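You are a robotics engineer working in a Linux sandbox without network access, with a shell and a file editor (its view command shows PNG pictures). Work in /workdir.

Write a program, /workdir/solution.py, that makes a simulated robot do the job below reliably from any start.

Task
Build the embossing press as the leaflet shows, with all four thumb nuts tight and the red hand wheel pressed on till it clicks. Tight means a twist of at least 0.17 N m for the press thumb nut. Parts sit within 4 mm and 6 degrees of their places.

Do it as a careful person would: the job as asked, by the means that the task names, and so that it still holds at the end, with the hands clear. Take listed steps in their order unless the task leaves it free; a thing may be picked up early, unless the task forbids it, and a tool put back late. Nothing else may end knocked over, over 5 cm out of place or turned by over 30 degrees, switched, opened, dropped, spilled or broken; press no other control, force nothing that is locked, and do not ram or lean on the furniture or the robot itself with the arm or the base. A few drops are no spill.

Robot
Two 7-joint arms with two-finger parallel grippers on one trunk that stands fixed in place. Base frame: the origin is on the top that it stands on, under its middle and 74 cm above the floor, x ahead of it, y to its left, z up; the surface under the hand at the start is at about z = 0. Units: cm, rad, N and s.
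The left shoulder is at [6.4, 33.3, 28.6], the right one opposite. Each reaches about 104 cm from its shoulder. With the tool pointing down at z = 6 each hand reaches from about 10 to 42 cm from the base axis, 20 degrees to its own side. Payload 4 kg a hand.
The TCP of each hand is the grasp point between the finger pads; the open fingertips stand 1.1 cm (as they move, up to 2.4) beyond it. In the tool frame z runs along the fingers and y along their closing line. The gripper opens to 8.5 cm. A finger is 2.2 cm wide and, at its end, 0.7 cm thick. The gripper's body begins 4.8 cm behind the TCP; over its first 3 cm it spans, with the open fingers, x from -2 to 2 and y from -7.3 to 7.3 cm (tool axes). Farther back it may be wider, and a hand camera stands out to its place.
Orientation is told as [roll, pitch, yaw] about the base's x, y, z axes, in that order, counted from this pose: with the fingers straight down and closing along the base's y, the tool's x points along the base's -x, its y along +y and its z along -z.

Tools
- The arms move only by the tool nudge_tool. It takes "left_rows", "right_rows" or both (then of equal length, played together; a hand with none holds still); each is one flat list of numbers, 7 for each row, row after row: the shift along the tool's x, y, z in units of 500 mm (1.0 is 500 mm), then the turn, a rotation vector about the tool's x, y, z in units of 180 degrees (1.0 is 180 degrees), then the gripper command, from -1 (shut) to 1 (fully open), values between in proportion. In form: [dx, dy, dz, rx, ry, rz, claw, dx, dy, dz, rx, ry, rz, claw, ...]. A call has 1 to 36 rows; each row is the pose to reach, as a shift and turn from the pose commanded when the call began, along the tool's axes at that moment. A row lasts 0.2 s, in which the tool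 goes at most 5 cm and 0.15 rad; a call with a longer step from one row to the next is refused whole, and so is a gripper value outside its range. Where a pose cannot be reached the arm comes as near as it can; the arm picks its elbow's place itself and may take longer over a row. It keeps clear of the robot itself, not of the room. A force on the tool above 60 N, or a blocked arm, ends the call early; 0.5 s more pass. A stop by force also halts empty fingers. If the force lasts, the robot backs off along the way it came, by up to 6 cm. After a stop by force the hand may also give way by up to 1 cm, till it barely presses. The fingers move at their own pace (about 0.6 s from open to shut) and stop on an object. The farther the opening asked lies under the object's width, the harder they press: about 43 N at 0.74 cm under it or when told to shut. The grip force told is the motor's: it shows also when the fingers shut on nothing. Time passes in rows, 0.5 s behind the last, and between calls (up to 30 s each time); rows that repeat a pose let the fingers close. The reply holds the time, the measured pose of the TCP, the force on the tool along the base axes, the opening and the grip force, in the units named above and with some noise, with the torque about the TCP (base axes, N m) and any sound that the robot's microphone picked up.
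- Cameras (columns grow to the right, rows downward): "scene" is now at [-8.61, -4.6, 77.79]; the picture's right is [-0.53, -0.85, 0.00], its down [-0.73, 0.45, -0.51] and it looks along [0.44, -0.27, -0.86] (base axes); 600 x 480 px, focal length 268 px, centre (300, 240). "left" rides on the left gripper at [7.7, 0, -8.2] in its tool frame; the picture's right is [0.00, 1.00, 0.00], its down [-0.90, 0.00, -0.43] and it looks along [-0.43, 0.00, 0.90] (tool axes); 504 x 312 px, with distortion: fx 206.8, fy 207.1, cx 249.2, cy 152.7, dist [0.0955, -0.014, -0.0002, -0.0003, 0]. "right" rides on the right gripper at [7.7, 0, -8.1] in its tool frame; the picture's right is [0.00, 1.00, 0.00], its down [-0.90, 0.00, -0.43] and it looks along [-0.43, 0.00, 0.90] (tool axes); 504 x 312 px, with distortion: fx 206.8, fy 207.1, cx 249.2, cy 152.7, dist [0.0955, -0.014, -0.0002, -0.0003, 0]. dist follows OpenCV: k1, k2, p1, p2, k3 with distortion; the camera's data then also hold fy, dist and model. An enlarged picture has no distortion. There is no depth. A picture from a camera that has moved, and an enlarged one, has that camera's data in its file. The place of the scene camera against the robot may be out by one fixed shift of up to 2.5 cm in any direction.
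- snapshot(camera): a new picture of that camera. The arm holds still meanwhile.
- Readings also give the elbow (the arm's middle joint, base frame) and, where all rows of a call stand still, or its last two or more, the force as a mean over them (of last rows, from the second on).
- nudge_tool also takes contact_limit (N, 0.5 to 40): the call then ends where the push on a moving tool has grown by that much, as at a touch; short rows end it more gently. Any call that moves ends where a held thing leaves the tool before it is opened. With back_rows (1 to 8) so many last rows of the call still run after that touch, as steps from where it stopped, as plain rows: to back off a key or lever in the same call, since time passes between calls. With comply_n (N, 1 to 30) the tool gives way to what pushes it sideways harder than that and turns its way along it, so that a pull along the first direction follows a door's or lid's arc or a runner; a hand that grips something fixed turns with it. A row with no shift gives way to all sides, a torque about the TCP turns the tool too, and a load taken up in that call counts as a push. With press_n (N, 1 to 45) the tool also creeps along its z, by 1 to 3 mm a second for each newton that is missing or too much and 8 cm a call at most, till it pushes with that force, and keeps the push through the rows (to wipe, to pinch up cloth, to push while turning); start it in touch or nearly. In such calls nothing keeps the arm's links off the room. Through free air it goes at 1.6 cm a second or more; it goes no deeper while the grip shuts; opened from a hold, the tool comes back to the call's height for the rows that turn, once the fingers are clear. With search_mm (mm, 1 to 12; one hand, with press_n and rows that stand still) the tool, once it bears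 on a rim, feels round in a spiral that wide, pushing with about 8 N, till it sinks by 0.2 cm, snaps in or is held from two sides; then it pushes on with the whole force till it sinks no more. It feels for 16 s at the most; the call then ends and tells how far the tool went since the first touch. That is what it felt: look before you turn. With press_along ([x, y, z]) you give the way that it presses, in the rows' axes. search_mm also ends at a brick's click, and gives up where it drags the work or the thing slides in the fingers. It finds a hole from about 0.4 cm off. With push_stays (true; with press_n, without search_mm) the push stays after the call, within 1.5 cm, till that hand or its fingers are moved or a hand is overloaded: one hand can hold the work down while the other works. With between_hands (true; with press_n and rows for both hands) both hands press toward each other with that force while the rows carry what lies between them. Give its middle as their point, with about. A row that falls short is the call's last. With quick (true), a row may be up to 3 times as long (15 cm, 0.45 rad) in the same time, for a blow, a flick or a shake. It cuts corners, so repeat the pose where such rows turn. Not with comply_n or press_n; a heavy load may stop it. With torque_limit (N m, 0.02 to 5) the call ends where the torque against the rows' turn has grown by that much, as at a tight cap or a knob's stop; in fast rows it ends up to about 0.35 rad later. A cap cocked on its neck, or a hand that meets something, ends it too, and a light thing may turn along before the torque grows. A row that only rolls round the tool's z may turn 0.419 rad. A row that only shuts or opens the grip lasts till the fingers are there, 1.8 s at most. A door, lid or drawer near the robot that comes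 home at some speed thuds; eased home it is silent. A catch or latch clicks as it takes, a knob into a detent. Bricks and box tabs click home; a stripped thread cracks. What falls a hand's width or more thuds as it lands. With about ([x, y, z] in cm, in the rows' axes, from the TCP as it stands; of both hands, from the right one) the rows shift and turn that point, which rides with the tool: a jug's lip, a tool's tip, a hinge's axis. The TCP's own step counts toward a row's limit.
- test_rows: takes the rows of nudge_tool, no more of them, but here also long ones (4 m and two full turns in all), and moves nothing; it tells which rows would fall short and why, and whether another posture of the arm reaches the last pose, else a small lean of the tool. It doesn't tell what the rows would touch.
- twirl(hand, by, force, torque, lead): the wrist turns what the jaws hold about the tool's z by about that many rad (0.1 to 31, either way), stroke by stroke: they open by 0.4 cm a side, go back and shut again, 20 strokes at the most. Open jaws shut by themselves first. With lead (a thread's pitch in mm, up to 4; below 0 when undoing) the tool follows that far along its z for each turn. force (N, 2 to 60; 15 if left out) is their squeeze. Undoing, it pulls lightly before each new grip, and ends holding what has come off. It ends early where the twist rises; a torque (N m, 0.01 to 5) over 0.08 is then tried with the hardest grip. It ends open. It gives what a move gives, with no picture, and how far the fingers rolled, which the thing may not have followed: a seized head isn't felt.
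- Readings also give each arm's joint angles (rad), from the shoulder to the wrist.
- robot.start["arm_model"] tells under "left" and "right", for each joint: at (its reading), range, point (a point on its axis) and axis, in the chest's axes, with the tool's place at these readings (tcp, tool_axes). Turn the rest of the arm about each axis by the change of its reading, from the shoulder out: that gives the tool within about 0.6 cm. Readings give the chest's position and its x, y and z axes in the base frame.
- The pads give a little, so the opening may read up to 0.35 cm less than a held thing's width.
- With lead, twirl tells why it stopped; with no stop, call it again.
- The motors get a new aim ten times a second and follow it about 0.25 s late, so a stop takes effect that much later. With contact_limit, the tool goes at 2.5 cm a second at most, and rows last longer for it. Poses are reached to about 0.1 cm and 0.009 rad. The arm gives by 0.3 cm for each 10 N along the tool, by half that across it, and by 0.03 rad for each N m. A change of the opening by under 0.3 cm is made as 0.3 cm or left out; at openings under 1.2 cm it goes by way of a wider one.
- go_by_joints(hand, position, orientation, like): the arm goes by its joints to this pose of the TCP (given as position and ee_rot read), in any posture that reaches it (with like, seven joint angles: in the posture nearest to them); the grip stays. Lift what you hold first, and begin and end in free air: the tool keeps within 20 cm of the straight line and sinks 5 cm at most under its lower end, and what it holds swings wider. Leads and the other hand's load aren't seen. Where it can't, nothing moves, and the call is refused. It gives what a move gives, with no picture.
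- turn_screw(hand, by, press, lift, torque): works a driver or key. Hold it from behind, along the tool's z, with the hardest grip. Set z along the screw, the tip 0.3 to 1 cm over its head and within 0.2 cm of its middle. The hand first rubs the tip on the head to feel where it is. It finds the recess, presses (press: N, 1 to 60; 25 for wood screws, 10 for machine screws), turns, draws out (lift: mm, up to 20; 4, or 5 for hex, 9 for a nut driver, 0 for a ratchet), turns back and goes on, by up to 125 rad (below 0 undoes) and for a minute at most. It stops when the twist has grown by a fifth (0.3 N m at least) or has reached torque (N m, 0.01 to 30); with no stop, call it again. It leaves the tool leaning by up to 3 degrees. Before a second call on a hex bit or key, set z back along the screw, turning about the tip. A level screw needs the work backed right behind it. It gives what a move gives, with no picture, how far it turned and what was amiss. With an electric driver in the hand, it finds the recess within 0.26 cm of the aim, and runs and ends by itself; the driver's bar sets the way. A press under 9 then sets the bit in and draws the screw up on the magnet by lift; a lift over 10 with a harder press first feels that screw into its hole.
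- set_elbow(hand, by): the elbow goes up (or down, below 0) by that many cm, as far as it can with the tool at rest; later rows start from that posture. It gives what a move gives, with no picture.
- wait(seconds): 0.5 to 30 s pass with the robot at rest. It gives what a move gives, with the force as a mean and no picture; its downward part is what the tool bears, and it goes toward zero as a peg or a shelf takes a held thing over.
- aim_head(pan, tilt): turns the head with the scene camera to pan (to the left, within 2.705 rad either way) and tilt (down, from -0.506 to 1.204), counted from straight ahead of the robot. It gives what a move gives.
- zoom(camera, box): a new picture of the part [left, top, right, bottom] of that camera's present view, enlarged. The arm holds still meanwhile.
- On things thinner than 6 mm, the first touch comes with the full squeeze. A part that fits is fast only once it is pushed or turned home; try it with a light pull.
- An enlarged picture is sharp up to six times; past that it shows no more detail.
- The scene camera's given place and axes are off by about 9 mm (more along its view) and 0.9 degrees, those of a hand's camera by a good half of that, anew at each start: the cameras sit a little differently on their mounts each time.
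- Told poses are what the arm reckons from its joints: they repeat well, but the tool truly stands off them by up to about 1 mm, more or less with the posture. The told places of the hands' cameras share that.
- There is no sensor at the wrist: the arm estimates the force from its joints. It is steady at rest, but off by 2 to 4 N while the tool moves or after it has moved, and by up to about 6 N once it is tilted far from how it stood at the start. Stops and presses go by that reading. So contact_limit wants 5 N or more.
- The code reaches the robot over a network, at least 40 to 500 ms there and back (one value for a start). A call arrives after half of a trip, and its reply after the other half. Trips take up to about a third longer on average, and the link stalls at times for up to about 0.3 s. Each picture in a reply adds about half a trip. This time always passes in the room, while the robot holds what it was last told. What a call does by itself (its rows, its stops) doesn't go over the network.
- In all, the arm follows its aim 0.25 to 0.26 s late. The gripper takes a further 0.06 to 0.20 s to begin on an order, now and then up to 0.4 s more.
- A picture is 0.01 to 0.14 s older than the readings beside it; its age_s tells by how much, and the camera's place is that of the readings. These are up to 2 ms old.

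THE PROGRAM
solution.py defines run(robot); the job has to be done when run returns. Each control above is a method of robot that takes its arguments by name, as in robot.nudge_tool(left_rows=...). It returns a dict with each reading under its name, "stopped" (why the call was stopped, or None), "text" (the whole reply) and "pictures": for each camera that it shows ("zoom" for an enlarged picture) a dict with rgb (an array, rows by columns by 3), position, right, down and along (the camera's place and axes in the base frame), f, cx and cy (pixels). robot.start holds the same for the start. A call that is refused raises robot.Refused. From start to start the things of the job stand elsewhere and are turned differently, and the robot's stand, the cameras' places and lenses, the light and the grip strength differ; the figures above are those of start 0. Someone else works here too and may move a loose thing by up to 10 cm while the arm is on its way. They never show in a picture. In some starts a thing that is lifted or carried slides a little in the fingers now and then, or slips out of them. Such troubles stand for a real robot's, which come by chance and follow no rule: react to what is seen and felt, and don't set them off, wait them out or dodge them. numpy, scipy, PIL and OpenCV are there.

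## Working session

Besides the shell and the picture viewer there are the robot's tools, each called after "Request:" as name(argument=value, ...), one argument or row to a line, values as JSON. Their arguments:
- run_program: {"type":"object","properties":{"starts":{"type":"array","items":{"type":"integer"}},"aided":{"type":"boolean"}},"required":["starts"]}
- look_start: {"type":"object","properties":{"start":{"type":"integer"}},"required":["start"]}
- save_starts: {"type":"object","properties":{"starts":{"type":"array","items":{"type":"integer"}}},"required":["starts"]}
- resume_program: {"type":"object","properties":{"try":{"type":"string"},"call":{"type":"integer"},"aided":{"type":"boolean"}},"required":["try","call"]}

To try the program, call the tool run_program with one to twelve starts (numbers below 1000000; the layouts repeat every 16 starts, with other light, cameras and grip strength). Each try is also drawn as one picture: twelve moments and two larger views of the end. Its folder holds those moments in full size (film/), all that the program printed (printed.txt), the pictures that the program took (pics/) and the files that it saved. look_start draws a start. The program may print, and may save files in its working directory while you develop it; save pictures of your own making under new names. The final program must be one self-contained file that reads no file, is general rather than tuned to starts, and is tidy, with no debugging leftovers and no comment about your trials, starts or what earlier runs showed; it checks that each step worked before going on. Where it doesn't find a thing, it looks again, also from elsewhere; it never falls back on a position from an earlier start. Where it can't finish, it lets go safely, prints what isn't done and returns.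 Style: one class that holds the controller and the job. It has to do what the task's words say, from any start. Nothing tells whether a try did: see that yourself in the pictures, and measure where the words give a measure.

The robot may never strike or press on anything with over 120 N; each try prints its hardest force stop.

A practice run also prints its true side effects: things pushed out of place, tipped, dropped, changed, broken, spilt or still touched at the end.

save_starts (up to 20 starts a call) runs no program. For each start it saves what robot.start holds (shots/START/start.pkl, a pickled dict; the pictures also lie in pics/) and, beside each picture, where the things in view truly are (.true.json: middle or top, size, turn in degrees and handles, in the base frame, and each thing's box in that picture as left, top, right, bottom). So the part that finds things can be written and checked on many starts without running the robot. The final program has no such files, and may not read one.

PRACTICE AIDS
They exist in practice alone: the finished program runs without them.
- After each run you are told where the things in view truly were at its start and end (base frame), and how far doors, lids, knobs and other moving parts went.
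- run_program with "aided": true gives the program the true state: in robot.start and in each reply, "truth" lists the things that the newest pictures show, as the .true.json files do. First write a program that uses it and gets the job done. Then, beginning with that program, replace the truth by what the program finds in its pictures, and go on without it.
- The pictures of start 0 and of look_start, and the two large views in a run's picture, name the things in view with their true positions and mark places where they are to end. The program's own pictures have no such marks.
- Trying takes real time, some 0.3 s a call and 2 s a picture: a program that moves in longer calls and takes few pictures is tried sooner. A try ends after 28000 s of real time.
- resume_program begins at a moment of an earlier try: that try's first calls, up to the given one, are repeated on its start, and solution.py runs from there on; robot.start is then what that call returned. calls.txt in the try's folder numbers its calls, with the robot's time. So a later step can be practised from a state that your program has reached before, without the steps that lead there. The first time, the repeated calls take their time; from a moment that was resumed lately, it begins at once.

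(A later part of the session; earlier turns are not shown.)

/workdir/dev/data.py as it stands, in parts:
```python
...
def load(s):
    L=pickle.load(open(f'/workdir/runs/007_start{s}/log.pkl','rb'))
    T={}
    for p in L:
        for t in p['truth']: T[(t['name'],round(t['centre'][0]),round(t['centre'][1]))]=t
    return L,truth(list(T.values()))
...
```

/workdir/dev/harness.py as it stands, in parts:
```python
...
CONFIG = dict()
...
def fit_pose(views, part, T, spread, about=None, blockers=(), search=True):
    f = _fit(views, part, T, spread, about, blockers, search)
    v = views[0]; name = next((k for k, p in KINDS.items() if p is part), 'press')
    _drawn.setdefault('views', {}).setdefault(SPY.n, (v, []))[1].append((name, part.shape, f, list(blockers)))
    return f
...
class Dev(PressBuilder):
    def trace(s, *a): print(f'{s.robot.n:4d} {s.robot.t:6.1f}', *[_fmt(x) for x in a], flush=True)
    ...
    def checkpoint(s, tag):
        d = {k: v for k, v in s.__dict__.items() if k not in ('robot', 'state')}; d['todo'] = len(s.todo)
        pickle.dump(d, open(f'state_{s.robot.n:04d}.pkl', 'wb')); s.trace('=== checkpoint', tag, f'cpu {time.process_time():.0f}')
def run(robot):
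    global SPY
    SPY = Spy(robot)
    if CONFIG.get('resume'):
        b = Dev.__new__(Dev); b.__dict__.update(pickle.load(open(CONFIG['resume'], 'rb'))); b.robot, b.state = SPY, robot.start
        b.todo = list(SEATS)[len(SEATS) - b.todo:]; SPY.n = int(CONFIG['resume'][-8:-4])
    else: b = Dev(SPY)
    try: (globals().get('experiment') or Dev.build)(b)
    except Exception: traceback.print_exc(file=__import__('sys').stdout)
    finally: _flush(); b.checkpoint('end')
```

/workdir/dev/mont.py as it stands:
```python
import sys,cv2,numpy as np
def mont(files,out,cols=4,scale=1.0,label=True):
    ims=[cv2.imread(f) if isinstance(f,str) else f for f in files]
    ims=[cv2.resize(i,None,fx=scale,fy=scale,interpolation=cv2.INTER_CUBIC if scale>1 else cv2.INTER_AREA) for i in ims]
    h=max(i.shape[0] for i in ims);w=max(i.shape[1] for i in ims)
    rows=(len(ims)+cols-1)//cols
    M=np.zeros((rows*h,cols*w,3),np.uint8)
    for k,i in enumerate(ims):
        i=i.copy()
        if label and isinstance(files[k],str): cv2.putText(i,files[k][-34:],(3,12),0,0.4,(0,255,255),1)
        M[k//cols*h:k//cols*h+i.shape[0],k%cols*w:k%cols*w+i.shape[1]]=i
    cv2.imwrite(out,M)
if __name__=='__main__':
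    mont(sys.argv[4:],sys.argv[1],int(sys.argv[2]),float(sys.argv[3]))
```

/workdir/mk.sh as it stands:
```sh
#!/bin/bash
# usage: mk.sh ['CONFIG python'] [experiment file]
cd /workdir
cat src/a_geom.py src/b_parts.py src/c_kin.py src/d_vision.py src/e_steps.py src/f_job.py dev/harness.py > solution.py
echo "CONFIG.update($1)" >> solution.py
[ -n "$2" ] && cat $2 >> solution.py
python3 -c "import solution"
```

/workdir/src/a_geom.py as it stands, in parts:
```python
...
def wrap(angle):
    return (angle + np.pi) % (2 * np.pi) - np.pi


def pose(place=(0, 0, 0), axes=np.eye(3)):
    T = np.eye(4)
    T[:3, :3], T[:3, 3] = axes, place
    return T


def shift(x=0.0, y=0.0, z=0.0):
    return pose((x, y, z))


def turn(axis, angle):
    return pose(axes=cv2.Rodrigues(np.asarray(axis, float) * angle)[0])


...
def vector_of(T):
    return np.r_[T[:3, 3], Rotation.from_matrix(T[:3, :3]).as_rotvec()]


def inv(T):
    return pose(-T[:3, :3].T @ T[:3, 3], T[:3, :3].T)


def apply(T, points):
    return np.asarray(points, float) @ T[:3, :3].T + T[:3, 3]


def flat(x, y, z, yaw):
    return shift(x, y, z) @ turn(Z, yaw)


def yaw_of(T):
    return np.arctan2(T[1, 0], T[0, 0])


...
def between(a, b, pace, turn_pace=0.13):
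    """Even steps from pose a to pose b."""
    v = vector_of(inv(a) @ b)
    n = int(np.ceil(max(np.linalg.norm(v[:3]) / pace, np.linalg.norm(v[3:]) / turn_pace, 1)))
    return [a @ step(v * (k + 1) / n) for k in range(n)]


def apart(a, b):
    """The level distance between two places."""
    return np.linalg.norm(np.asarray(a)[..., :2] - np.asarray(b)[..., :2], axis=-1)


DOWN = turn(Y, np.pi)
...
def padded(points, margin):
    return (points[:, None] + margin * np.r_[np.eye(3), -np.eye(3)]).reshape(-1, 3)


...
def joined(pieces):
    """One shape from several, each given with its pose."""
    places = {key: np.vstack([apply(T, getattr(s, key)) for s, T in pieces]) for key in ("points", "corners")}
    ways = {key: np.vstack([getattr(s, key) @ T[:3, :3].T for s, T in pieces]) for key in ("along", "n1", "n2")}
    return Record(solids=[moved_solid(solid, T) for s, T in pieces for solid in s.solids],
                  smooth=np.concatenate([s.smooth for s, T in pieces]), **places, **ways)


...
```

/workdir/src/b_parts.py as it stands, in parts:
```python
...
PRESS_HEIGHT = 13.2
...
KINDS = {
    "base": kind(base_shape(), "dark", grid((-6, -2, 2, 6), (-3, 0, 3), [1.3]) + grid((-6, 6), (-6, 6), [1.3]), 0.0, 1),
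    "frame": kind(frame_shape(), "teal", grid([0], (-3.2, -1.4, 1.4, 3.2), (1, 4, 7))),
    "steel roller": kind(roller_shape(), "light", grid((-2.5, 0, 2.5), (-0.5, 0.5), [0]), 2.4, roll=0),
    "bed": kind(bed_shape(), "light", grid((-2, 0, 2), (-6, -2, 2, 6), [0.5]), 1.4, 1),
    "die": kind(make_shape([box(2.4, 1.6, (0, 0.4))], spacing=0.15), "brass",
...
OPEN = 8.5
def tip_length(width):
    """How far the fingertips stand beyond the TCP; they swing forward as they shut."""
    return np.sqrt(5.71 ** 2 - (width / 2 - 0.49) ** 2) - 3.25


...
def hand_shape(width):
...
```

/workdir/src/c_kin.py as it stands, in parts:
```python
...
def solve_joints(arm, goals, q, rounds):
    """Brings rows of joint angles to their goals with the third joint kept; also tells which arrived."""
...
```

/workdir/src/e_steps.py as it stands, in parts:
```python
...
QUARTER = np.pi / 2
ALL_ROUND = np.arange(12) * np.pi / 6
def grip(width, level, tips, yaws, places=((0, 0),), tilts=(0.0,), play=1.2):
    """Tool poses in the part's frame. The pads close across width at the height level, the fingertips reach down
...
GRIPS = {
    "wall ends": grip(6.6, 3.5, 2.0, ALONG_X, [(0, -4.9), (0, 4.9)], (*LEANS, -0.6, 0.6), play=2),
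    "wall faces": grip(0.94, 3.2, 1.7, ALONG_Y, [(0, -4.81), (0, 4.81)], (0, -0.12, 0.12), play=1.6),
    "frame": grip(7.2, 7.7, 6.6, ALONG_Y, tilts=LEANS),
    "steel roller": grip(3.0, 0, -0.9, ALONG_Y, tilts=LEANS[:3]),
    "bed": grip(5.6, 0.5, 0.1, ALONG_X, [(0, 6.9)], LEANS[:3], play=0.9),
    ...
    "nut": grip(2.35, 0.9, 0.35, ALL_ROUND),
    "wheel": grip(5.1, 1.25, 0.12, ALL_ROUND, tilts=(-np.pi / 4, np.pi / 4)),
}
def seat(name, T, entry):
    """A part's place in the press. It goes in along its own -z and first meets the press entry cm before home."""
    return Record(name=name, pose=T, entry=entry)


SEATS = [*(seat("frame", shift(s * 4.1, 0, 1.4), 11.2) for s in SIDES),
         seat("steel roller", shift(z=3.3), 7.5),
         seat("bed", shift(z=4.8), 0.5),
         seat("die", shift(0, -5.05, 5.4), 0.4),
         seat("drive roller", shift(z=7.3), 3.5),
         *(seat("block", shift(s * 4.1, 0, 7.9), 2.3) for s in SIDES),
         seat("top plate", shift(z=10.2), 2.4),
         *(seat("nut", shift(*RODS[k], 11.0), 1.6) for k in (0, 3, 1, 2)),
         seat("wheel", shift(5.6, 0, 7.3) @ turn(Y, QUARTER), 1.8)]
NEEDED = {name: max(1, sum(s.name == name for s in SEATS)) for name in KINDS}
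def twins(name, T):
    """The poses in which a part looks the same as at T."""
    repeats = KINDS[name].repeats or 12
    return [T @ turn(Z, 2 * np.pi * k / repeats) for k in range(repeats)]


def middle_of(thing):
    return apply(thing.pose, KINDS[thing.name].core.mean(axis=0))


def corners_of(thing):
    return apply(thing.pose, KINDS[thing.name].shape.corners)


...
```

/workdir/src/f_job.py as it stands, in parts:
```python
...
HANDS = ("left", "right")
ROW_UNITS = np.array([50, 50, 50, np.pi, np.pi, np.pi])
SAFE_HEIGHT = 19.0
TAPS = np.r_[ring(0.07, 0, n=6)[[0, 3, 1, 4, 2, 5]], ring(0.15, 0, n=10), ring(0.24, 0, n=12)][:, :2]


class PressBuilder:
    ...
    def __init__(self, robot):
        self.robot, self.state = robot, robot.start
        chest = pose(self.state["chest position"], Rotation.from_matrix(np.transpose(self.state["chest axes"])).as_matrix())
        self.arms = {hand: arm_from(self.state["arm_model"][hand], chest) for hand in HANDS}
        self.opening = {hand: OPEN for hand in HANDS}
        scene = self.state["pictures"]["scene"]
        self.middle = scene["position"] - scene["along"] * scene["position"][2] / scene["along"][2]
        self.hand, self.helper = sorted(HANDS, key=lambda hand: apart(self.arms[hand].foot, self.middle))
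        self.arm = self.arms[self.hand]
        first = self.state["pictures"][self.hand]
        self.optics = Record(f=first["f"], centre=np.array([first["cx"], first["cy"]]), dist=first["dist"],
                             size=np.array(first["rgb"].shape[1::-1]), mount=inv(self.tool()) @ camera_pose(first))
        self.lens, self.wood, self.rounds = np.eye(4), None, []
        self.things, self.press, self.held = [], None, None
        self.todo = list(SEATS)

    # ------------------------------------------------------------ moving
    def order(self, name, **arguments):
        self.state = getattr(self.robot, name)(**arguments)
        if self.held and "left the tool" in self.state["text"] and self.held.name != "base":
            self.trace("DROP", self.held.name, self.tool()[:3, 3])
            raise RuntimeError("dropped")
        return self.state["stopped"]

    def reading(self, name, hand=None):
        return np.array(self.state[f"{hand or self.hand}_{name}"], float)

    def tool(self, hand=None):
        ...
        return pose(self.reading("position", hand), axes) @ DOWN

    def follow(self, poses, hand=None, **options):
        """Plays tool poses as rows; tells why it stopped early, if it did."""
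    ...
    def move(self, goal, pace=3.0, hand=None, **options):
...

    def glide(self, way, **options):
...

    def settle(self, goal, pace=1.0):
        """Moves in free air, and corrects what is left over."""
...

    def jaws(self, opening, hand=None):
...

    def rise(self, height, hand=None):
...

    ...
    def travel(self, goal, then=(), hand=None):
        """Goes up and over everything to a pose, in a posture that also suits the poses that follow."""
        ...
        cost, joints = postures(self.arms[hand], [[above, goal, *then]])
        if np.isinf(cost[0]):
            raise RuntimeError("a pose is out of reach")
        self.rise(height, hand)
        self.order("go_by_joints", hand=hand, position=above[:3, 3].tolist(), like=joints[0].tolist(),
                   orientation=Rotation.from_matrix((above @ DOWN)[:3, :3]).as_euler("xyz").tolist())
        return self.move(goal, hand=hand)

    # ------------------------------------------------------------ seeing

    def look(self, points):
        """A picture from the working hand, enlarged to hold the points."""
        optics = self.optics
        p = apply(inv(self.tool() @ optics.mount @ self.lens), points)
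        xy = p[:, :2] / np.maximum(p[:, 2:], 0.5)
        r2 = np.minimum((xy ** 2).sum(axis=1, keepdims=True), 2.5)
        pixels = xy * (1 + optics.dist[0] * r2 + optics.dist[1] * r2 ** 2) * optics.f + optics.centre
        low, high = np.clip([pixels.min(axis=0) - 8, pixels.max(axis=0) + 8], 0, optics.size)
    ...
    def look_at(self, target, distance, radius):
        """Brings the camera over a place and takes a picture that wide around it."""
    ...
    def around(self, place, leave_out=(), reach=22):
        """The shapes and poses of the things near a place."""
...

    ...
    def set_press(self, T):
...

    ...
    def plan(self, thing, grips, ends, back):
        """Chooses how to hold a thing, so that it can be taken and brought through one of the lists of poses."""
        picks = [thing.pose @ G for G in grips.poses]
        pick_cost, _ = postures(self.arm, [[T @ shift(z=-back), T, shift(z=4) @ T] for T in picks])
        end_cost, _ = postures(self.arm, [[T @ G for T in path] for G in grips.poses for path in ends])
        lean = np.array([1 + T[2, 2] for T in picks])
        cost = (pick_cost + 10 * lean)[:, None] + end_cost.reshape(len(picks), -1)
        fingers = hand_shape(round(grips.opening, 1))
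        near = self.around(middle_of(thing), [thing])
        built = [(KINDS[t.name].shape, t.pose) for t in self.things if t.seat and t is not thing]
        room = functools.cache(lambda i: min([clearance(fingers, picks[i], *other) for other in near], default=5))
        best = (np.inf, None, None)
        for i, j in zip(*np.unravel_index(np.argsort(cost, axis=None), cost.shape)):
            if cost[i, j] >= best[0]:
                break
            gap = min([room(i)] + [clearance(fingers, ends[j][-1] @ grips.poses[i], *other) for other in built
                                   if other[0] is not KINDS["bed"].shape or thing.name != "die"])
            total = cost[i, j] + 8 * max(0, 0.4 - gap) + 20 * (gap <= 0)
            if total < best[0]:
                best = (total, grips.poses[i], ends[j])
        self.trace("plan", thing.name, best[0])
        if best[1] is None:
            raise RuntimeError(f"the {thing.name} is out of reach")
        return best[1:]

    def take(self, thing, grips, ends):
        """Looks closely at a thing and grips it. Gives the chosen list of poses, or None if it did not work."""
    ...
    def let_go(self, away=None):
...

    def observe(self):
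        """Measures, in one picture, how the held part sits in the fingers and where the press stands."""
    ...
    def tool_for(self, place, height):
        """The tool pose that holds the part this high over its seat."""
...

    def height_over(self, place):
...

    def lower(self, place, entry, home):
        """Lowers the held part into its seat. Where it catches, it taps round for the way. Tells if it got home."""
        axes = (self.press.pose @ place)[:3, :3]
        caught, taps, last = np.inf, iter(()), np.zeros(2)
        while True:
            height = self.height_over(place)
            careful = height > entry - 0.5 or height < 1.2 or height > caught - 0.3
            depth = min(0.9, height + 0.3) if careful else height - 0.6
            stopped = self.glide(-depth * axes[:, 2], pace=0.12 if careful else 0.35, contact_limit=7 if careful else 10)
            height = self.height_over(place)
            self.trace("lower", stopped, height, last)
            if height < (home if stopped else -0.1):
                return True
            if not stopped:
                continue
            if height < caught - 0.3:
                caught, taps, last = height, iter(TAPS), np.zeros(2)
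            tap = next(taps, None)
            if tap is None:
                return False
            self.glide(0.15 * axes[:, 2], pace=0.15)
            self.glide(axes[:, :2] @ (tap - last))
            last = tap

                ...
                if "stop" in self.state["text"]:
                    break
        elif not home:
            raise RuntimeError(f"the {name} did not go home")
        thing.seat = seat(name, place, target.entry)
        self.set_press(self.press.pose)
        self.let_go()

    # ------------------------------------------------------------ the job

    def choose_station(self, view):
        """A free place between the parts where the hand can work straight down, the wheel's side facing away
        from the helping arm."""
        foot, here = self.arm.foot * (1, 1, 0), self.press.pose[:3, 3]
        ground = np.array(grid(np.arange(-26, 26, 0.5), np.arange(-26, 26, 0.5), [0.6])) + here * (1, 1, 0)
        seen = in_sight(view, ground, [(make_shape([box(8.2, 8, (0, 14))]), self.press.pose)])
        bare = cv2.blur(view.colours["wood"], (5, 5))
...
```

```bash
cd /workdir && cut -c1-250 runs/016_start1/printed.txt | head -70
```

```text
 438    0.0 press [ 35.322 -39.39   -0.047] -1.778 [26.015 -8.461  0.6  ]
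 438    0.0 costs [0.24  0.492 0.817 0.251 0.24  0.24    inf   inf   inf   inf 0.262 0.24 ] [0. 0. 0. 0. 0. 0. 0. 0. 0. 0. 0. 0.]
 441 1300.9 recheck wheel 0.554 [-0.048 -0.06  -0.     0.    -0.     0.   ]
 449 1312.1 grip None 5.18 [ 0.033  0.061 -0.068  0.    -0.001  0.004]
 454 1327.4 observe 0.656 [ 0.032  0.038 -0.119  0.     0.011  0.   ] 0.896 [-0.08   0.032  0.042  0.    -0.    -0.001]
 458 1331.2 observe 0.697 [ 0.078  0.022 -0.099  0.     0.003  0.   ] 0.884 [ 0.017  0.01   0.025 -0.    -0.    -0.001]
 462 1337.0 lower None 1.212 [0. 0.]
 463 1338.2 lower None 0.568 [0. 0.]
   # 464 nudge_tool | row 9: CONTACT
 464 1340.7 lower row 9: CONTACT 0.226 [0. 0.]
 464 1340.7 lower True
 464 1340.7 === checkpoint on shaft cpu 3
 464 1340.7 brace [ 0.707 -0.     0.707] [ 0.707 -0.    -0.707] [ 36.858 -32.372   8.385]
   # 468 nudge_tool | row 11: CONTACT
 468 1350.1 braced row 11: CONTACT [0.036 0.061 0.045] [-1.398 -1.116 -0.9  ] [ 0.808  0.969 -0.154  1.4   -1.11   0.527  1.841]
 469 1351.1 push None [ 0.016 -0.039  0.284] [ 1.369  0.292 -0.2  ] [-1.28  -1.193 -1.   ]
 470 1352.0 push None [ 0.013 -0.059  0.26 ] [ 2.772 -0.534 -0.1  ] [-1.565 -0.333 -1.1  ]
 471 1353.0 push None [ 0.003 -0.034  0.215] [ 3.646  0.163 -0.1  ] [-3.236 -1.609 -0.8  ]
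 472 1354.0 push None [-0.001 -0.041  0.205] [ 5.07  -0.761  0.   ] [-3.411 -1.749 -0.7  ]
 473 1355.0 push None [-0.001 -0.036  0.207] [ 5.783  0.209 -0.1  ] [-3.508 -1.769 -0.7  ]
 474 1355.9 push None [-0.005 -0.049  0.195] [ 7.13  -0.833  0.   ] [-3.508 -1.769 -0.7  ]
 475 1356.9 push None [ 0.    -0.052  0.188] [ 9.19  -0.906  0.3  ] [-3.508 -1.769 -0.7  ]
 476 1357.9 push None [ 0.    -0.076  0.182] [10.558 -2.046  0.5  ] [-3.627 -1.692 -0.7  ]
 477 1358.8 push None [-0.014 -0.114  0.197] [11.369 -1.055  0.5  ] [-3.704 -1.811 -0.7  ]
 478 1359.8 push None [-0.011 -0.117  0.191] [13.115 -1.093  0.8  ] [-3.606 -1.79  -0.8  ]
 479 1360.8 push None [-0.011 -0.122  0.189] [14.524 -2.428  1.1  ] [-3.725 -1.713 -0.7  ]
 480 1361.8 push None [-0.015 -0.125  0.181] [15.001 -1.305  1.2  ] [-3.704 -1.811 -0.8  ]
 481 1362.7 push None [-0.017 -0.137  0.17 ] [16.368 -2.445  1.3  ] [-3.704 -1.811 -0.7  ]
   # 482 nudge_tool | heard: snap
 482 1363.7 push None [ 0.018 -0.115  0.043] [16.884 -2.948  2.   ] [-3.704 -1.811 -0.9  ]
 483 1364.7 push None [ 0.014 -0.115  0.045] [18.589 -2.79   1.8  ] [-3.802 -1.832 -0.8  ]
 484 1365.7 push None [ 0.014 -0.124  0.012] [19.446 -3.936  1.8  ] [-3.802 -1.832 -0.8  ]
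 485 1366.6 push None [-0.001 -0.126 -0.047] [19.623 -2.365  1.4  ] [-3.9   -1.853 -0.8  ]
 486 1367.6 push None [-0.011 -0.089 -0.121] [20.328 -2.317  1.4  ] [-3.92  -1.755 -0.8  ]
 487 1368.6 push None [-0.016 -0.108 -0.321] [19.908 -3.225  0.6  ] [-3.823 -1.734 -0.8  ]
 488 1369.5 push None [-0.021 -0.116 -0.382] [20.859 -2.409  0.8  ] [-3.92  -1.755 -0.8  ]
 489 1370.5 push None [-0.021 -0.111 -0.401] [21.488 -2.479  1.1  ] [-3.92  -1.755 -0.8  ]
 490 1371.5 push None [-0.051 -0.137 -0.519] [21.284 -3.443  1.   ] [-3.823 -1.734 -0.8  ]
 491 1372.5 push None [-0.061 -0.137 -0.57 ] [21.292 -2.521  1.1  ] [-4.018 -1.776 -0.8  ]
 492 1373.5 push None [-0.061 -0.134 -0.631] [22.541 -3.584  1.3  ] [-3.92  -1.755 -0.8  ]
 493 1374.4 push None [-0.053 -0.142 -0.642] [23.288 -3.732 -0.9  ] [-4.018 -1.776 -0.8  ]
 494 1375.4 push None [-0.053 -0.147 -0.858] [22.659 -3.661 -0.9  ] [-4.919 -1.865 -0.5  ]
 495 1375.4 observe 0.632 [ 0.194 -0.003 -0.03  -0.    -0.004 -0.   ] 0.860 [-0.184  0.022 -0.011 -0.     0.001 -0.001]
 495 1375.4 height -0.514
[('embossing press base', {'centre': [35.4, -39.3, 6.3], 'yaw': -102.0, 'tilt': 0, 'foot_top_z': [0.0, 12.6]}), ('black drive roller', {'centre': [35.3, -40.2, 7.3], 'yaw': 169.0, 'tilt': 90, 'foot_top_z': [5.6, 8.9]}), ('red hand wheel', {'centre': 
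 496 1377.1 === checkpoint pushed cpu 4
[('embossing press base', {'centre': [35.4, -39.2, 6.3], 'yaw': -102.0, 'tilt': 0, 'foot_top_z': [0.0, 12.6]}), ('black drive roller', {'centre': [35.2, -40.2, 7.3], 'yaw': 167.0, 'tilt': 90, 'foot_top_z': [5.7, 8.9]}), ('red hand wheel', {'centre': 
 501 1383.4 === checkpoint end cpu 4
```

```bash
cd /workdir && tail -12 runs/011_start4/printed.txt | cut -c1-250; tail -8 runs/011_start4/calls.txt | cut -c1-200; ls runs/011_start1/*.jpg | head -30; ls shots
```

```text
  73  182.3 lowered row 6: CONTACT 0.886 [-0.9 -0.9  1.1]
Traceback (most recent call last):
  File "solution.py", line 1228, in run
    try: (globals().get('experiment') or Dev.build)(b)
         ~~~~~~~~~~~~~~~~~~~~~~~~~~~~~~~~~~~~~~~~~~^^^
  File "solution.py", line 1154, in build
    self.fit_part(self.todo[0])
    ~~~~~~~~~~~~~^^^^^^^^^^^^^^
  File "solution.py", line 1065, in fit_part
    raise RuntimeError(f"the {name} did not go home")
RuntimeError: the frame did not go home
  73  182.3 === checkpoint end cpu 19
66 166.4 s nudge_tool
67 166.6 s zoom
68 168.4 s nudge_tool
69 169.5 s nudge_tool
70 170.6 s nudge_tool
71 173.7 s nudge_tool
72 180.5 s nudge_tool
73 182.3 s nudge_tool
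runs/011_start1/fit_0007.jpg
runs/011_start1/fit_0010.jpg
runs/011_start1/fit_0013.jpg
runs/011_start1/fit_0016.jpg
runs/011_start1/fit_0019.jpg
runs/011_start1/fit_0022.jpg
runs/011_start1/fit_0025.jpg
runs/011_start1/fit_0028.jpg
runs/011_start1/fit_0031.jpg
runs/011_start1/fit_0034.jpg
runs/011_start1/fit_0037.jpg
runs/011_start1/fit_0040.jpg
runs/011_start1/fit_0043.jpg
runs/011_start1/fit_0046.jpg
runs/011_start1/fit_0049.jpg
runs/011_start1/fit_0052.jpg
runs/011_start1/fit_0055.jpg
runs/011_start1/fit_0069.jpg
runs/011_start1/fit_0073.jpg
runs/011_start1/fit_0076.jpg
runs/011_start1/fit_0079.jpg
runs/011_start1/fit_0082.jpg
runs/011_start1/fit_0085.jpg
runs/011_start1/fit_0088.jpg
runs/011_start1/fit_0091.jpg
runs/011_start1/fit_0104.jpg
runs/011_start1/fit_0115.jpg
runs/011_start1/fit_0128.jpg
runs/011_start1/fit_0139.jpg
runs/011_start1/fit_0150.jpg
0
1
10
11
12
13
14
15
2
3
4
5
6
7
8
9
```

View /workdir/runs/016_start1/film.png

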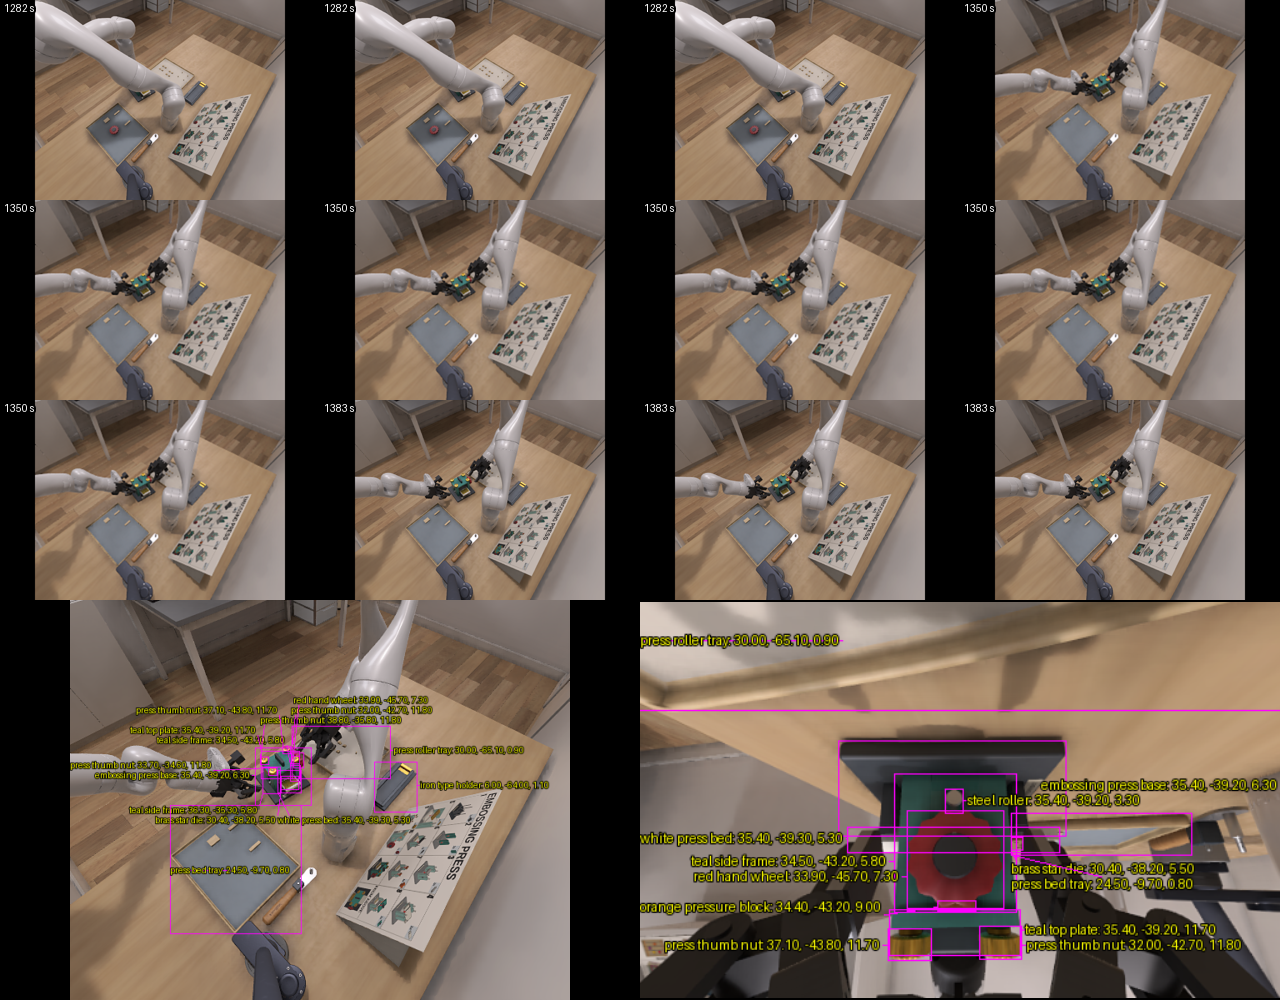

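```bash
cd /workdir && python3 dev/mont.py dev/m.png 2 0.8 runs/011_start1/fit_0028.jpg runs/011_start10/fit_0028.jpg runs/011_start4/fit_0028.jpg runs/011_start1/fit_0007.jpg; cat runs/011_start10/printed.txt | cut -c1-200 | tail -22; python3 - <<'EOF'
import json,glob
for s in range(16):
    d={}
    for f in glob.glob(f'shots/{s}/pics/*.true.json'):
        j=json.load(open(f))
        for t in (j if isinstance(j,list) else j.get('things',[])): d[t['name']]=t
    print(s,[(k[:22],[round(x) for x in (v.get('centre') or v.get('top'))[:2]],v.get('yaw')) for k,v in d.items() if any(w in k for w in('tray','base','type','knife','iron','tool','leaflet')) or not any(w in k for w in ('nut','roller','frame','block','bed','die','plate','wheel'))])
EOF
```

```text
  92  184.4 calibrated [ 0.196  0.16   0.196 -0.001  0.001 -0.001] 0.001 10.448
  92  184.4 === checkpoint frame cpu 23
  92  184.4 plan frame 0.005
  95  188.6 recheck frame 0.746 [-0.064 -0.023 -0.     0.    -0.    -0.005]
 103  200.1 grip None 7.19 [-0.029  0.019  0.049  0.     0.     0.006]
 108  208.7 observe 0.913 [-0.034 -0.017  0.074 -0.002 -0.006  0.   ] 0.874 [ 0.032  0.     0.006 -0.     0.    -0.001]
 112  215.6 entered None 10.149 [ 0.2  0.7 -1. ]
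   # 113 nudge_tool | row 6: CONTACT
 113  217.4 lowered row 6: CONTACT 9.079 [ 0.1 -1.4  1.5]
   # 114 nudge_tool | row 3: CONTACT
 114  218.6 lowered row 3: CONTACT 9.079 [-0.5 -0.5  1.7]
Traceback (most recent call last):
  File "solution.py", line 1228, in run
    try: (globals().get('experiment') or Dev.build)(b)
         ~~~~~~~~~~~~~~~~~~~~~~~~~~~~~~~~~~~~~~~~~~^^^
  File "solution.py", line 1154, in build
    self.fit_part(self.todo[0])
    ~~~~~~~~~~~~~^^^^^^^^^^^^^^
  File "solution.py", line 1065, in fit_part
    raise RuntimeError(f"the {name} did not go home")
RuntimeError: the frame did not go home
 114  218.6 === checkpoint end cpu 25
0 [('embossing press base', [24, -40], 169.0), ('press roller tray', [29, -66], 95.0)]
1 [('embossing press base', [24, -36], 22.0), ('press bed tray', [24, -10], 89.0)]
2 [('embossing press base', [28, -38], -103.0), ('press roller tray', [28, -63], 87.0), ('press bed tray', [29, -9], 87.0)]
3 [('embossing press base', [27, -41], 107.0), ('press roller tray', [30, -65], 90.0)]
4 [('embossing press base', [44, 25], 83.0)]
5 [('embossing press base', [23, -40], -55.0), ('press roller tray', [31, -66], 88.0)]
6 [('embossing press base', [27, -36], -101.0), ('press roller tray', [31, -65], 93.0)]
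7 [('embossing press base', [25, -37], 154.0), ('press bed tray', [30, -10], 89.0)]
8 [('embossing press base', [29, -39], -132.0), ('press roller tray', [29, -63], 88.0)]
9 [('embossing press base', [20, -39], -14.0), ('iron type holder', [6, -64], 90.0)]
10 [('embossing press base', [20, -40], 0.0), ('press bed tray', [28, -13], 85.0)]
11 [('embossing press base', [24, -36], 126.0), ('press bed tray', [27, -11], 92.0)]
12 [('embossing press base', [25, -40], 32.0), ('iron type holder', [6, -64], 90.0)]
13 [('embossing press base', [24, -39], -90.0), ('iron type holder', [6, -64], 90.0)]
14 [('embossing press base', [24, -31], 165.0), ('press roller tray', [34, -58], 97.0)]
15 [('embossing press base', [32, -32], -154.0), ('press roller tray', [33, -59], 91.0), ('press bed tray', [32, -6], 95.0)][ WARN:0@0.050] global loadsave.cpp:275 findDecoder imread_('runs/011_start10/fit_0028.jpg'): can't open/read file: check file path/integrity
[ WARN:0@0.050] global loadsave.cpp:275 findDecoder imread_('runs/011_start4/fit_0028.jpg'): can't open/read file: check file path/integrity
Traceback (most recent call last):
  File "/workdir/dev/mont.py", line 14, in <module>
    mont(sys.argv[4:],sys.argv[1],int(sys.argv[2]),float(sys.argv[3]))
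    ~~~~^^^^^^^^^^^^^^^^^^^^^^^^^^^^^^^^^^^^^^^^^^^^^^^^^^^^^^^^^^^^^^
  File "/workdir/dev/mont.py", line 4, in mont
    ims=[cv2.resize(i,None,fx=scale,fy=scale,interpolation=cv2.INTER_CUBIC if scale>1 else cv2.INTER_AREA) for i in ims]
         ~~~~~~~~~~^^^^^^^^^^^^^^^^^^^^^^^^^^^^^^^^^^^^^^^^^^^^^^^^^^^^^^^^^^^^^^^^^^^^^^^^^^^^^^^^^^^^^^^
cv2.error: OpenCV(4.12.0) /io/opencv/modules/imgproc/src/resize.cpp:4208: error: (-215:Assertion failed) !ssize.empty() in function 'resize'
```

View /workdir/dev/m.png

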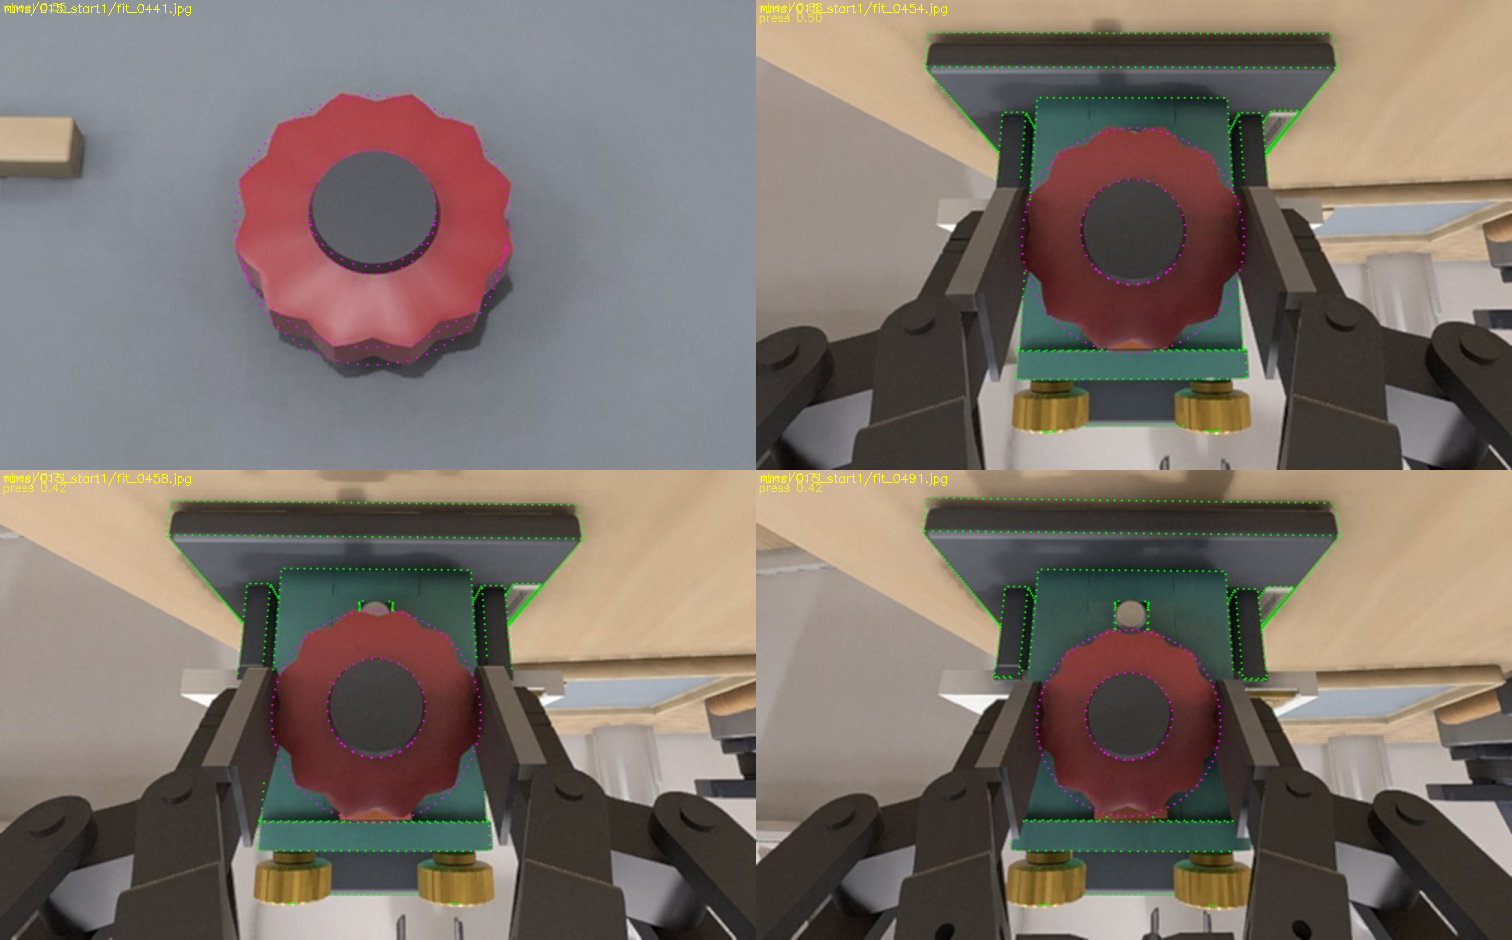

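```bash
cd /workdir && python3 dev/mont.py dev/m.png 2 0.8 $(for s in 1 10 4; do ls runs/011_start$s/fit_*.jpg | sed -n 8p; done) $(ls runs/011_start4/fit_*.jpg | sed -n 1p)
```

```text
(no output)
```

View /workdir/dev/m.png

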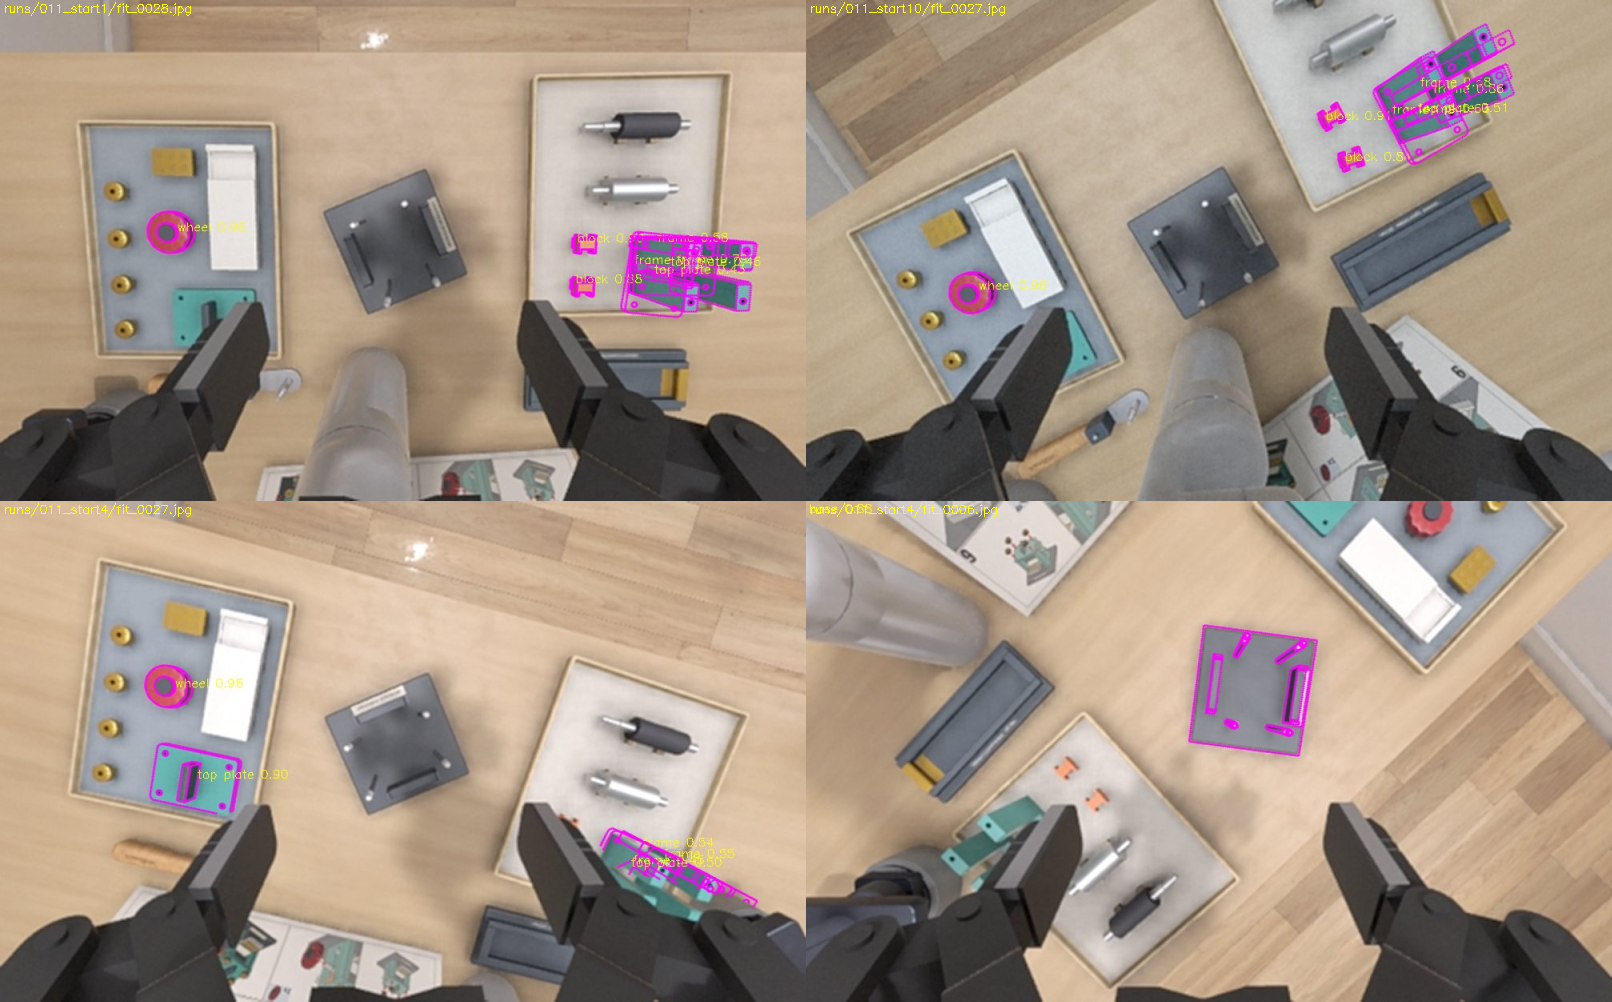

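```bash
cd /workdir && cp -r src src_v1 && python3 - <<'EOF'
import re
def sub(f, a, b, count=1):
    s = open(f).read(); assert a in s, (f, a); open(f, 'w').write(s.replace(a, b, count))
def cut(f, start, end, new):
    s = open(f).read(); i = s.index(start); j = s.index(end, i); open(f, 'w').write(s[:i] + new + s[j:])
E, F, C = 'src/e_steps.py', 'src/f_job.py', 'src/c_kin.py'
sub(E, 'grip(5.1, 1.25, 0.12, ALL_ROUND, tilts=(-np.pi / 4, np.pi / 4))', 'grip(5.2, 1.25, 0.12, ALL_ROUND, tilts=(np.pi / 4,))')
sub(E, '0, 7.9), 2.3)', '0, 7.85), 2.35)')
sub(E, 'RODS[k], 11.0), 1.6)', 'RODS[k], 10.95), 1.65)')
sub(E, 'shift(5.6, 0, 7.3) @ turn(Y, QUARTER), 1.8)', 'shift(5.7, 0, 7.3) @ turn(Y, QUARTER), 1.75)')
open(C, 'a').write('''

def leeway(arm, q, poses):
    """How far the joints keep from their limits while the tool goes through close-lying poses."""
    q, least = np.array([q]), np.inf
    for T in poses:
        reached, arrived = solve_joints(arm, T[None], q, 8)
        q = q + wrap(reached - q)
        room = np.minimum(q - arm.limits[:, 0], arm.limits[:, 1] - q)[0, [1, 3, 5, 6]].min()
        least = min(least, room if arrived[0] else -1)
    return least
''')
sub(F, '''        if self.held and "left the tool" in self.state["text"] and self.held.name != "base":
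''', '''        self.heard += [line for line in self.state["text"].splitlines() if line.startswith("heard")]
        if self.held and "left the tool" in self.state["text"] and self.held.name != "base":
''')
sub(F, "        self.todo = list(SEATS)\n", "        self.todo, self.heard = list(SEATS), []\n")
sub(F, '''    # ------------------------------------------------------------ seeing
''', '''    def headroom(self, poses):
        """How much higher each tool pose must be for the hand and its part to pass over everything."""
        shape = KINDS[self.held.name].shape
        body = np.r_[hand_shape(OPEN).points[::5], apply(self.held.in_hand, shape.points[::3])]
        points = body @ poses[:, :3, :3].transpose(0, 2, 1) + poses[:, None, :3, 3]
        ground = np.full(points.shape[:2], RIM_HEIGHT)
        for thing in self.things:
            if thing is not self.held:
                level = flat(*thing.pose[:2, 3], 0, yaw_of(thing.pose))
                for solid in joined([(KINDS[thing.name].shape, inv(level) @ thing.pose)]).solids:
                    p = apply(inv(level), points)[..., :2]
                    over = ((p > solid.low[:2] - 1.8) & (p < solid.high[:2] + 1.8)).all(axis=-1)
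                    ground[over] = np.maximum(ground[over], solid.high[2])
        return (ground + 1.0 - points[..., 2]).max(axis=1)

    def carry(self, goal):
        """Brings the held part to a tool pose, no higher than the things on the way ask for."""
        start = self.tool()
        swing = wrap(np.arctan2(*goal[1::-1, 1]) - np.arctan2(*start[1::-1, 1]))
        lean = vector_of(inv(start) @ turn(Z, -swing) @ goal)[3:]
        shares = np.linspace(0, 1, 25)
        for angle in (swing, swing - 2 * np.pi * np.sign(swing)):
            poses = np.array([turn(Z, angle * s) @ start @ turn(lean, s) for s in shares])
            poses[:, :3, 3] = start[:3, 3] + np.outer(shares, (goal - start)[:3, 3])
            needed = poses[:, 2, 3] + self.headroom(poses)
            poses[:, 2, 3] = (needed - 2.5 * np.maximum(np.abs(shares[:, None] - shares) * 24 - 1, 0)).max(axis=1)
            if leeway(self.arm, self.reading("joint angles"), poses) > 0.05:
                self.trace("carry", angle, poses[::2, 2, 3].round(0))
                self.move(shift(z=1.5) @ start, pace=0.5)
                path = [self.tool(), *poses[0 if poses[0, 2, 3] > start[2, 3] + 1.5 else 1:], goal]
                return self.follow([T for a, b in itertools.pairwise(path) for T in between(a, b, 3.0)] + [goal])
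        self.trace("carry by joints")
        return self.travel(goal)

    # ------------------------------------------------------------ seeing
''')
sub(F, "SAFE_HEIGHT = 19.0\n", "SAFE_HEIGHT = 19.0\nRIM_HEIGHT = 2.0\n")
sub(F, '''        cost = (pick_cost + 10 * lean)[:, None] + end_cost.reshape(len(picks), -1)
''', '''        end_cost[[(path[-1] @ G)[2, 2] > -0.65 for G in grips.poses for path in ends]] = np.inf
        cost = (pick_cost + 10 * lean)[:, None] + end_cost.reshape(len(picks), -1)
''')
cut(F, "    def lower(self", "    # ------------------------------------------------------------ the job", '''    def lower(self, place, home):
        """Lowers the held part into its seat. Where it catches, it taps round for the way. Tells if it got home."""
        axes = (self.press.pose @ place)[:3, :3]
        caught, taps, last = np.inf, iter(()), np.zeros(2)
        while True:
            stopped = self.glide(-(self.height_over(place) + 0.4) * axes[:, 2], pace=0.15, contact_limit=7)
            height = self.height_over(place)
            self.trace("lower", stopped, height, last)
            if height < home:
                return True
            if height < caught - 0.3:
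                caught, taps, last = height, iter(TAPS), np.zeros(2)
            tap = next(taps, None)
            if tap is None:
                return False
            self.glide(0.15 * axes[:, 2], pace=0.15)
            self.glide(axes[:, :2] @ (tap - last))
            last = tap

    def tighten(self, place):
        for _ in range(6):
            self.order("twirl", hand=self.hand, by=31, force=15, torque=0.25, lead=1.0)
            self.trace("twirl", self.height_over(place), self.reading("joint angles"))
            if "rose to the torque" in self.state["text"]:
                return True

    def snap_wheel(self):
        """Backs the press with the other hand and pushes on the wheel's cap till it clicks."""
        T = self.press.pose
        along = T[:3, 0]
        leaning = (turn(Z, np.pi) @ turn(Y, np.pi / 4) @ DOWN)[:3, :3]
        brace = T @ pose((-4.8, 0, 7.6) - leaning @ (1.1, 0, tip_length(4.5)), leaning)
        push = T @ pose((7.9 + 0.25, 0, 7.3) - leaning @ (0, 0, 0), np.eye(3))
        axes = (turn(Y, QUARTER) @ turn(Z, np.pi) @ turn(Y, np.pi / 4) @ DOWN)[:3, :3]
        axes = inv(T)[:3, :3] @ self.tool()[:3, :3]
        push = T @ pose((8.15, 0, 7.3) - axes @ (-1.1, 0, tip_length(0)), axes)
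        self.opening[self.helper] = 4.5
        self.travel(pose(-3 * along) @ brace, [brace], hand=self.helper)
        self.move(pose(-0.6 * along) @ brace, 1, hand=self.helper)
        self.move(pose(0.8 * along) @ brace, 0.1, hand=self.helper, contact_limit=8)
        self.jaws(0)
        self.settle(pose(1.0 * along) @ push)
        self.heard = []
        self.trace("touch", self.glide(-2 * along, pace=0.12, contact_limit=7), (inv(push) @ self.tool())[:3, 3])
        for force in (26, 34, 42):
            self.follow([self.tool()] * 12, press_n=force, press_along=(-along @ self.tool()[:3, :3]).tolist())
            self.trace("pushed", force, (self.tool() - push)[:3, 3] @ T[:3, :3], self.reading("wrist_force") @ T[:3, :3], self.reading("wrist_force", self.helper) @ T[:3, :3])
            if self.heard:
                break
        self.move(pose(4 * along) @ push, 1)
        self.move(pose(-4 * along) @ brace, 1, hand=self.helper)
        for hand in HANDS:
            self.rise(25, hand)

    def inspect(self, thing):
        """A look at a part that has just been built in."""
        view = self.look(np.r_[padded(corners_of(thing), 1.0)])
        fit = fit_pose([view], KINDS[thing.name], thing.pose, (0.2, 0.2, 0.3, 0.02, 0.02, 0.02),
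                       blockers=self.around(middle_of(thing), [thing]))
        self.trace("inspect", thing.name, fit.score, fit.length, vector_of(inv(thing.pose) @ fit.pose))
        if thing.name == "bed":
            found = inv(self.press.pose) @ fit.pose
            thing.seat.pose = flat(*found[:2, 3], thing.seat.pose[2, 3], yaw_of(found))

    def fit_part(self, target):
        """Takes one part and builds it in."""
        name = target.name
        top = target.entry + 1.5
        if name != "wheel":
            top = max(top, PRESS_HEIGHT + 0.6 - target.pose[2, 3] - KINDS[name].shape.corners[:, 2].min())
        if name == "die":
            bed = next(t for t in self.things if t.name == "bed")
            target = seat(name, bed.seat.pose @ shift(0, -5.05, 0.6), target.entry)

        def ends():
            return [[T @ shift(z=top), T] for T in twins(name, self.press.pose @ target.pose)]

        loose = [t for t in self.things if t.name == name and not t.seat]
        thing = min(loose, key=lambda t: apart(middle_of(t), self.press.pose @ target.pose[:, 3]))
        path = self.take(thing, GRIPS[name], ends)
        if path is None:
            raise RuntimeError("no grip")
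        place = inv(self.press.pose) @ path[-1]
        self.carry(self.tool_for(place, top))
        self.observe()
        if top > target.entry + 2:
            self.settle(self.tool_for(place, target.entry + 0.8))
            self.observe()
        self.settle(self.tool_for(place, target.entry + 0.3))
        if not self.lower(place, {"nut": 1.0, "wheel": 0.45}.get(name, 0.15)):
            raise RuntimeError(f"the {name} did not go home")
        if name == "nut" and not CONFIG.get("no_twirl"):
            self.checkpoint("twirl")
            self.tighten(place)
        thing.seat = seat(name, place, target.entry)
        self.set_press(self.press.pose)
        self.let_go(pose(6 * (self.press.pose @ place)[:3, 2]))
        self.inspect(thing)
        if name == "wheel":
            self.snap_wheel()

''')
sub(F, '''        push = T @ pose((7.9 + 0.25, 0, 7.3) - leaning @ (0, 0, 0), np.eye(3))
        axes = (turn(Y, QUARTER) @ turn(Z, np.pi) @ turn(Y, np.pi / 4) @ DOWN)[:3, :3]
''', '')
H = 'dev/harness.py'
sub(H, "    except Exception: traceback.print_exc(file=__import__('sys').stdout)\n", """    except Exception:
        traceback.print_exc(file=__import__('sys').stdout)
        if CONFIG.get('after'):
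            b.checkpoint('trouble'); p = b.tool()[:3, 3] * (1, 1, 0); b.held = None; b.opening[b.hand] = OPEN; b.rise(20)
            b.look_at(p, 35, 22); b.order('wait', seconds=0.5); print([(t['name'], t.get('centre'), t.get('yaw'), t.get('tilt')) for t in b.state.get('truth', [])])
""")
sub(H, "b.todo = list(SEATS)[", "b.heard = []; b.todo = list(SEATS)[")
EOF
./mk.sh "keep=True,resume='/workdir/runs/012_start1/state_0438.pkl',textlen=600"
```

```text
(no output)
```

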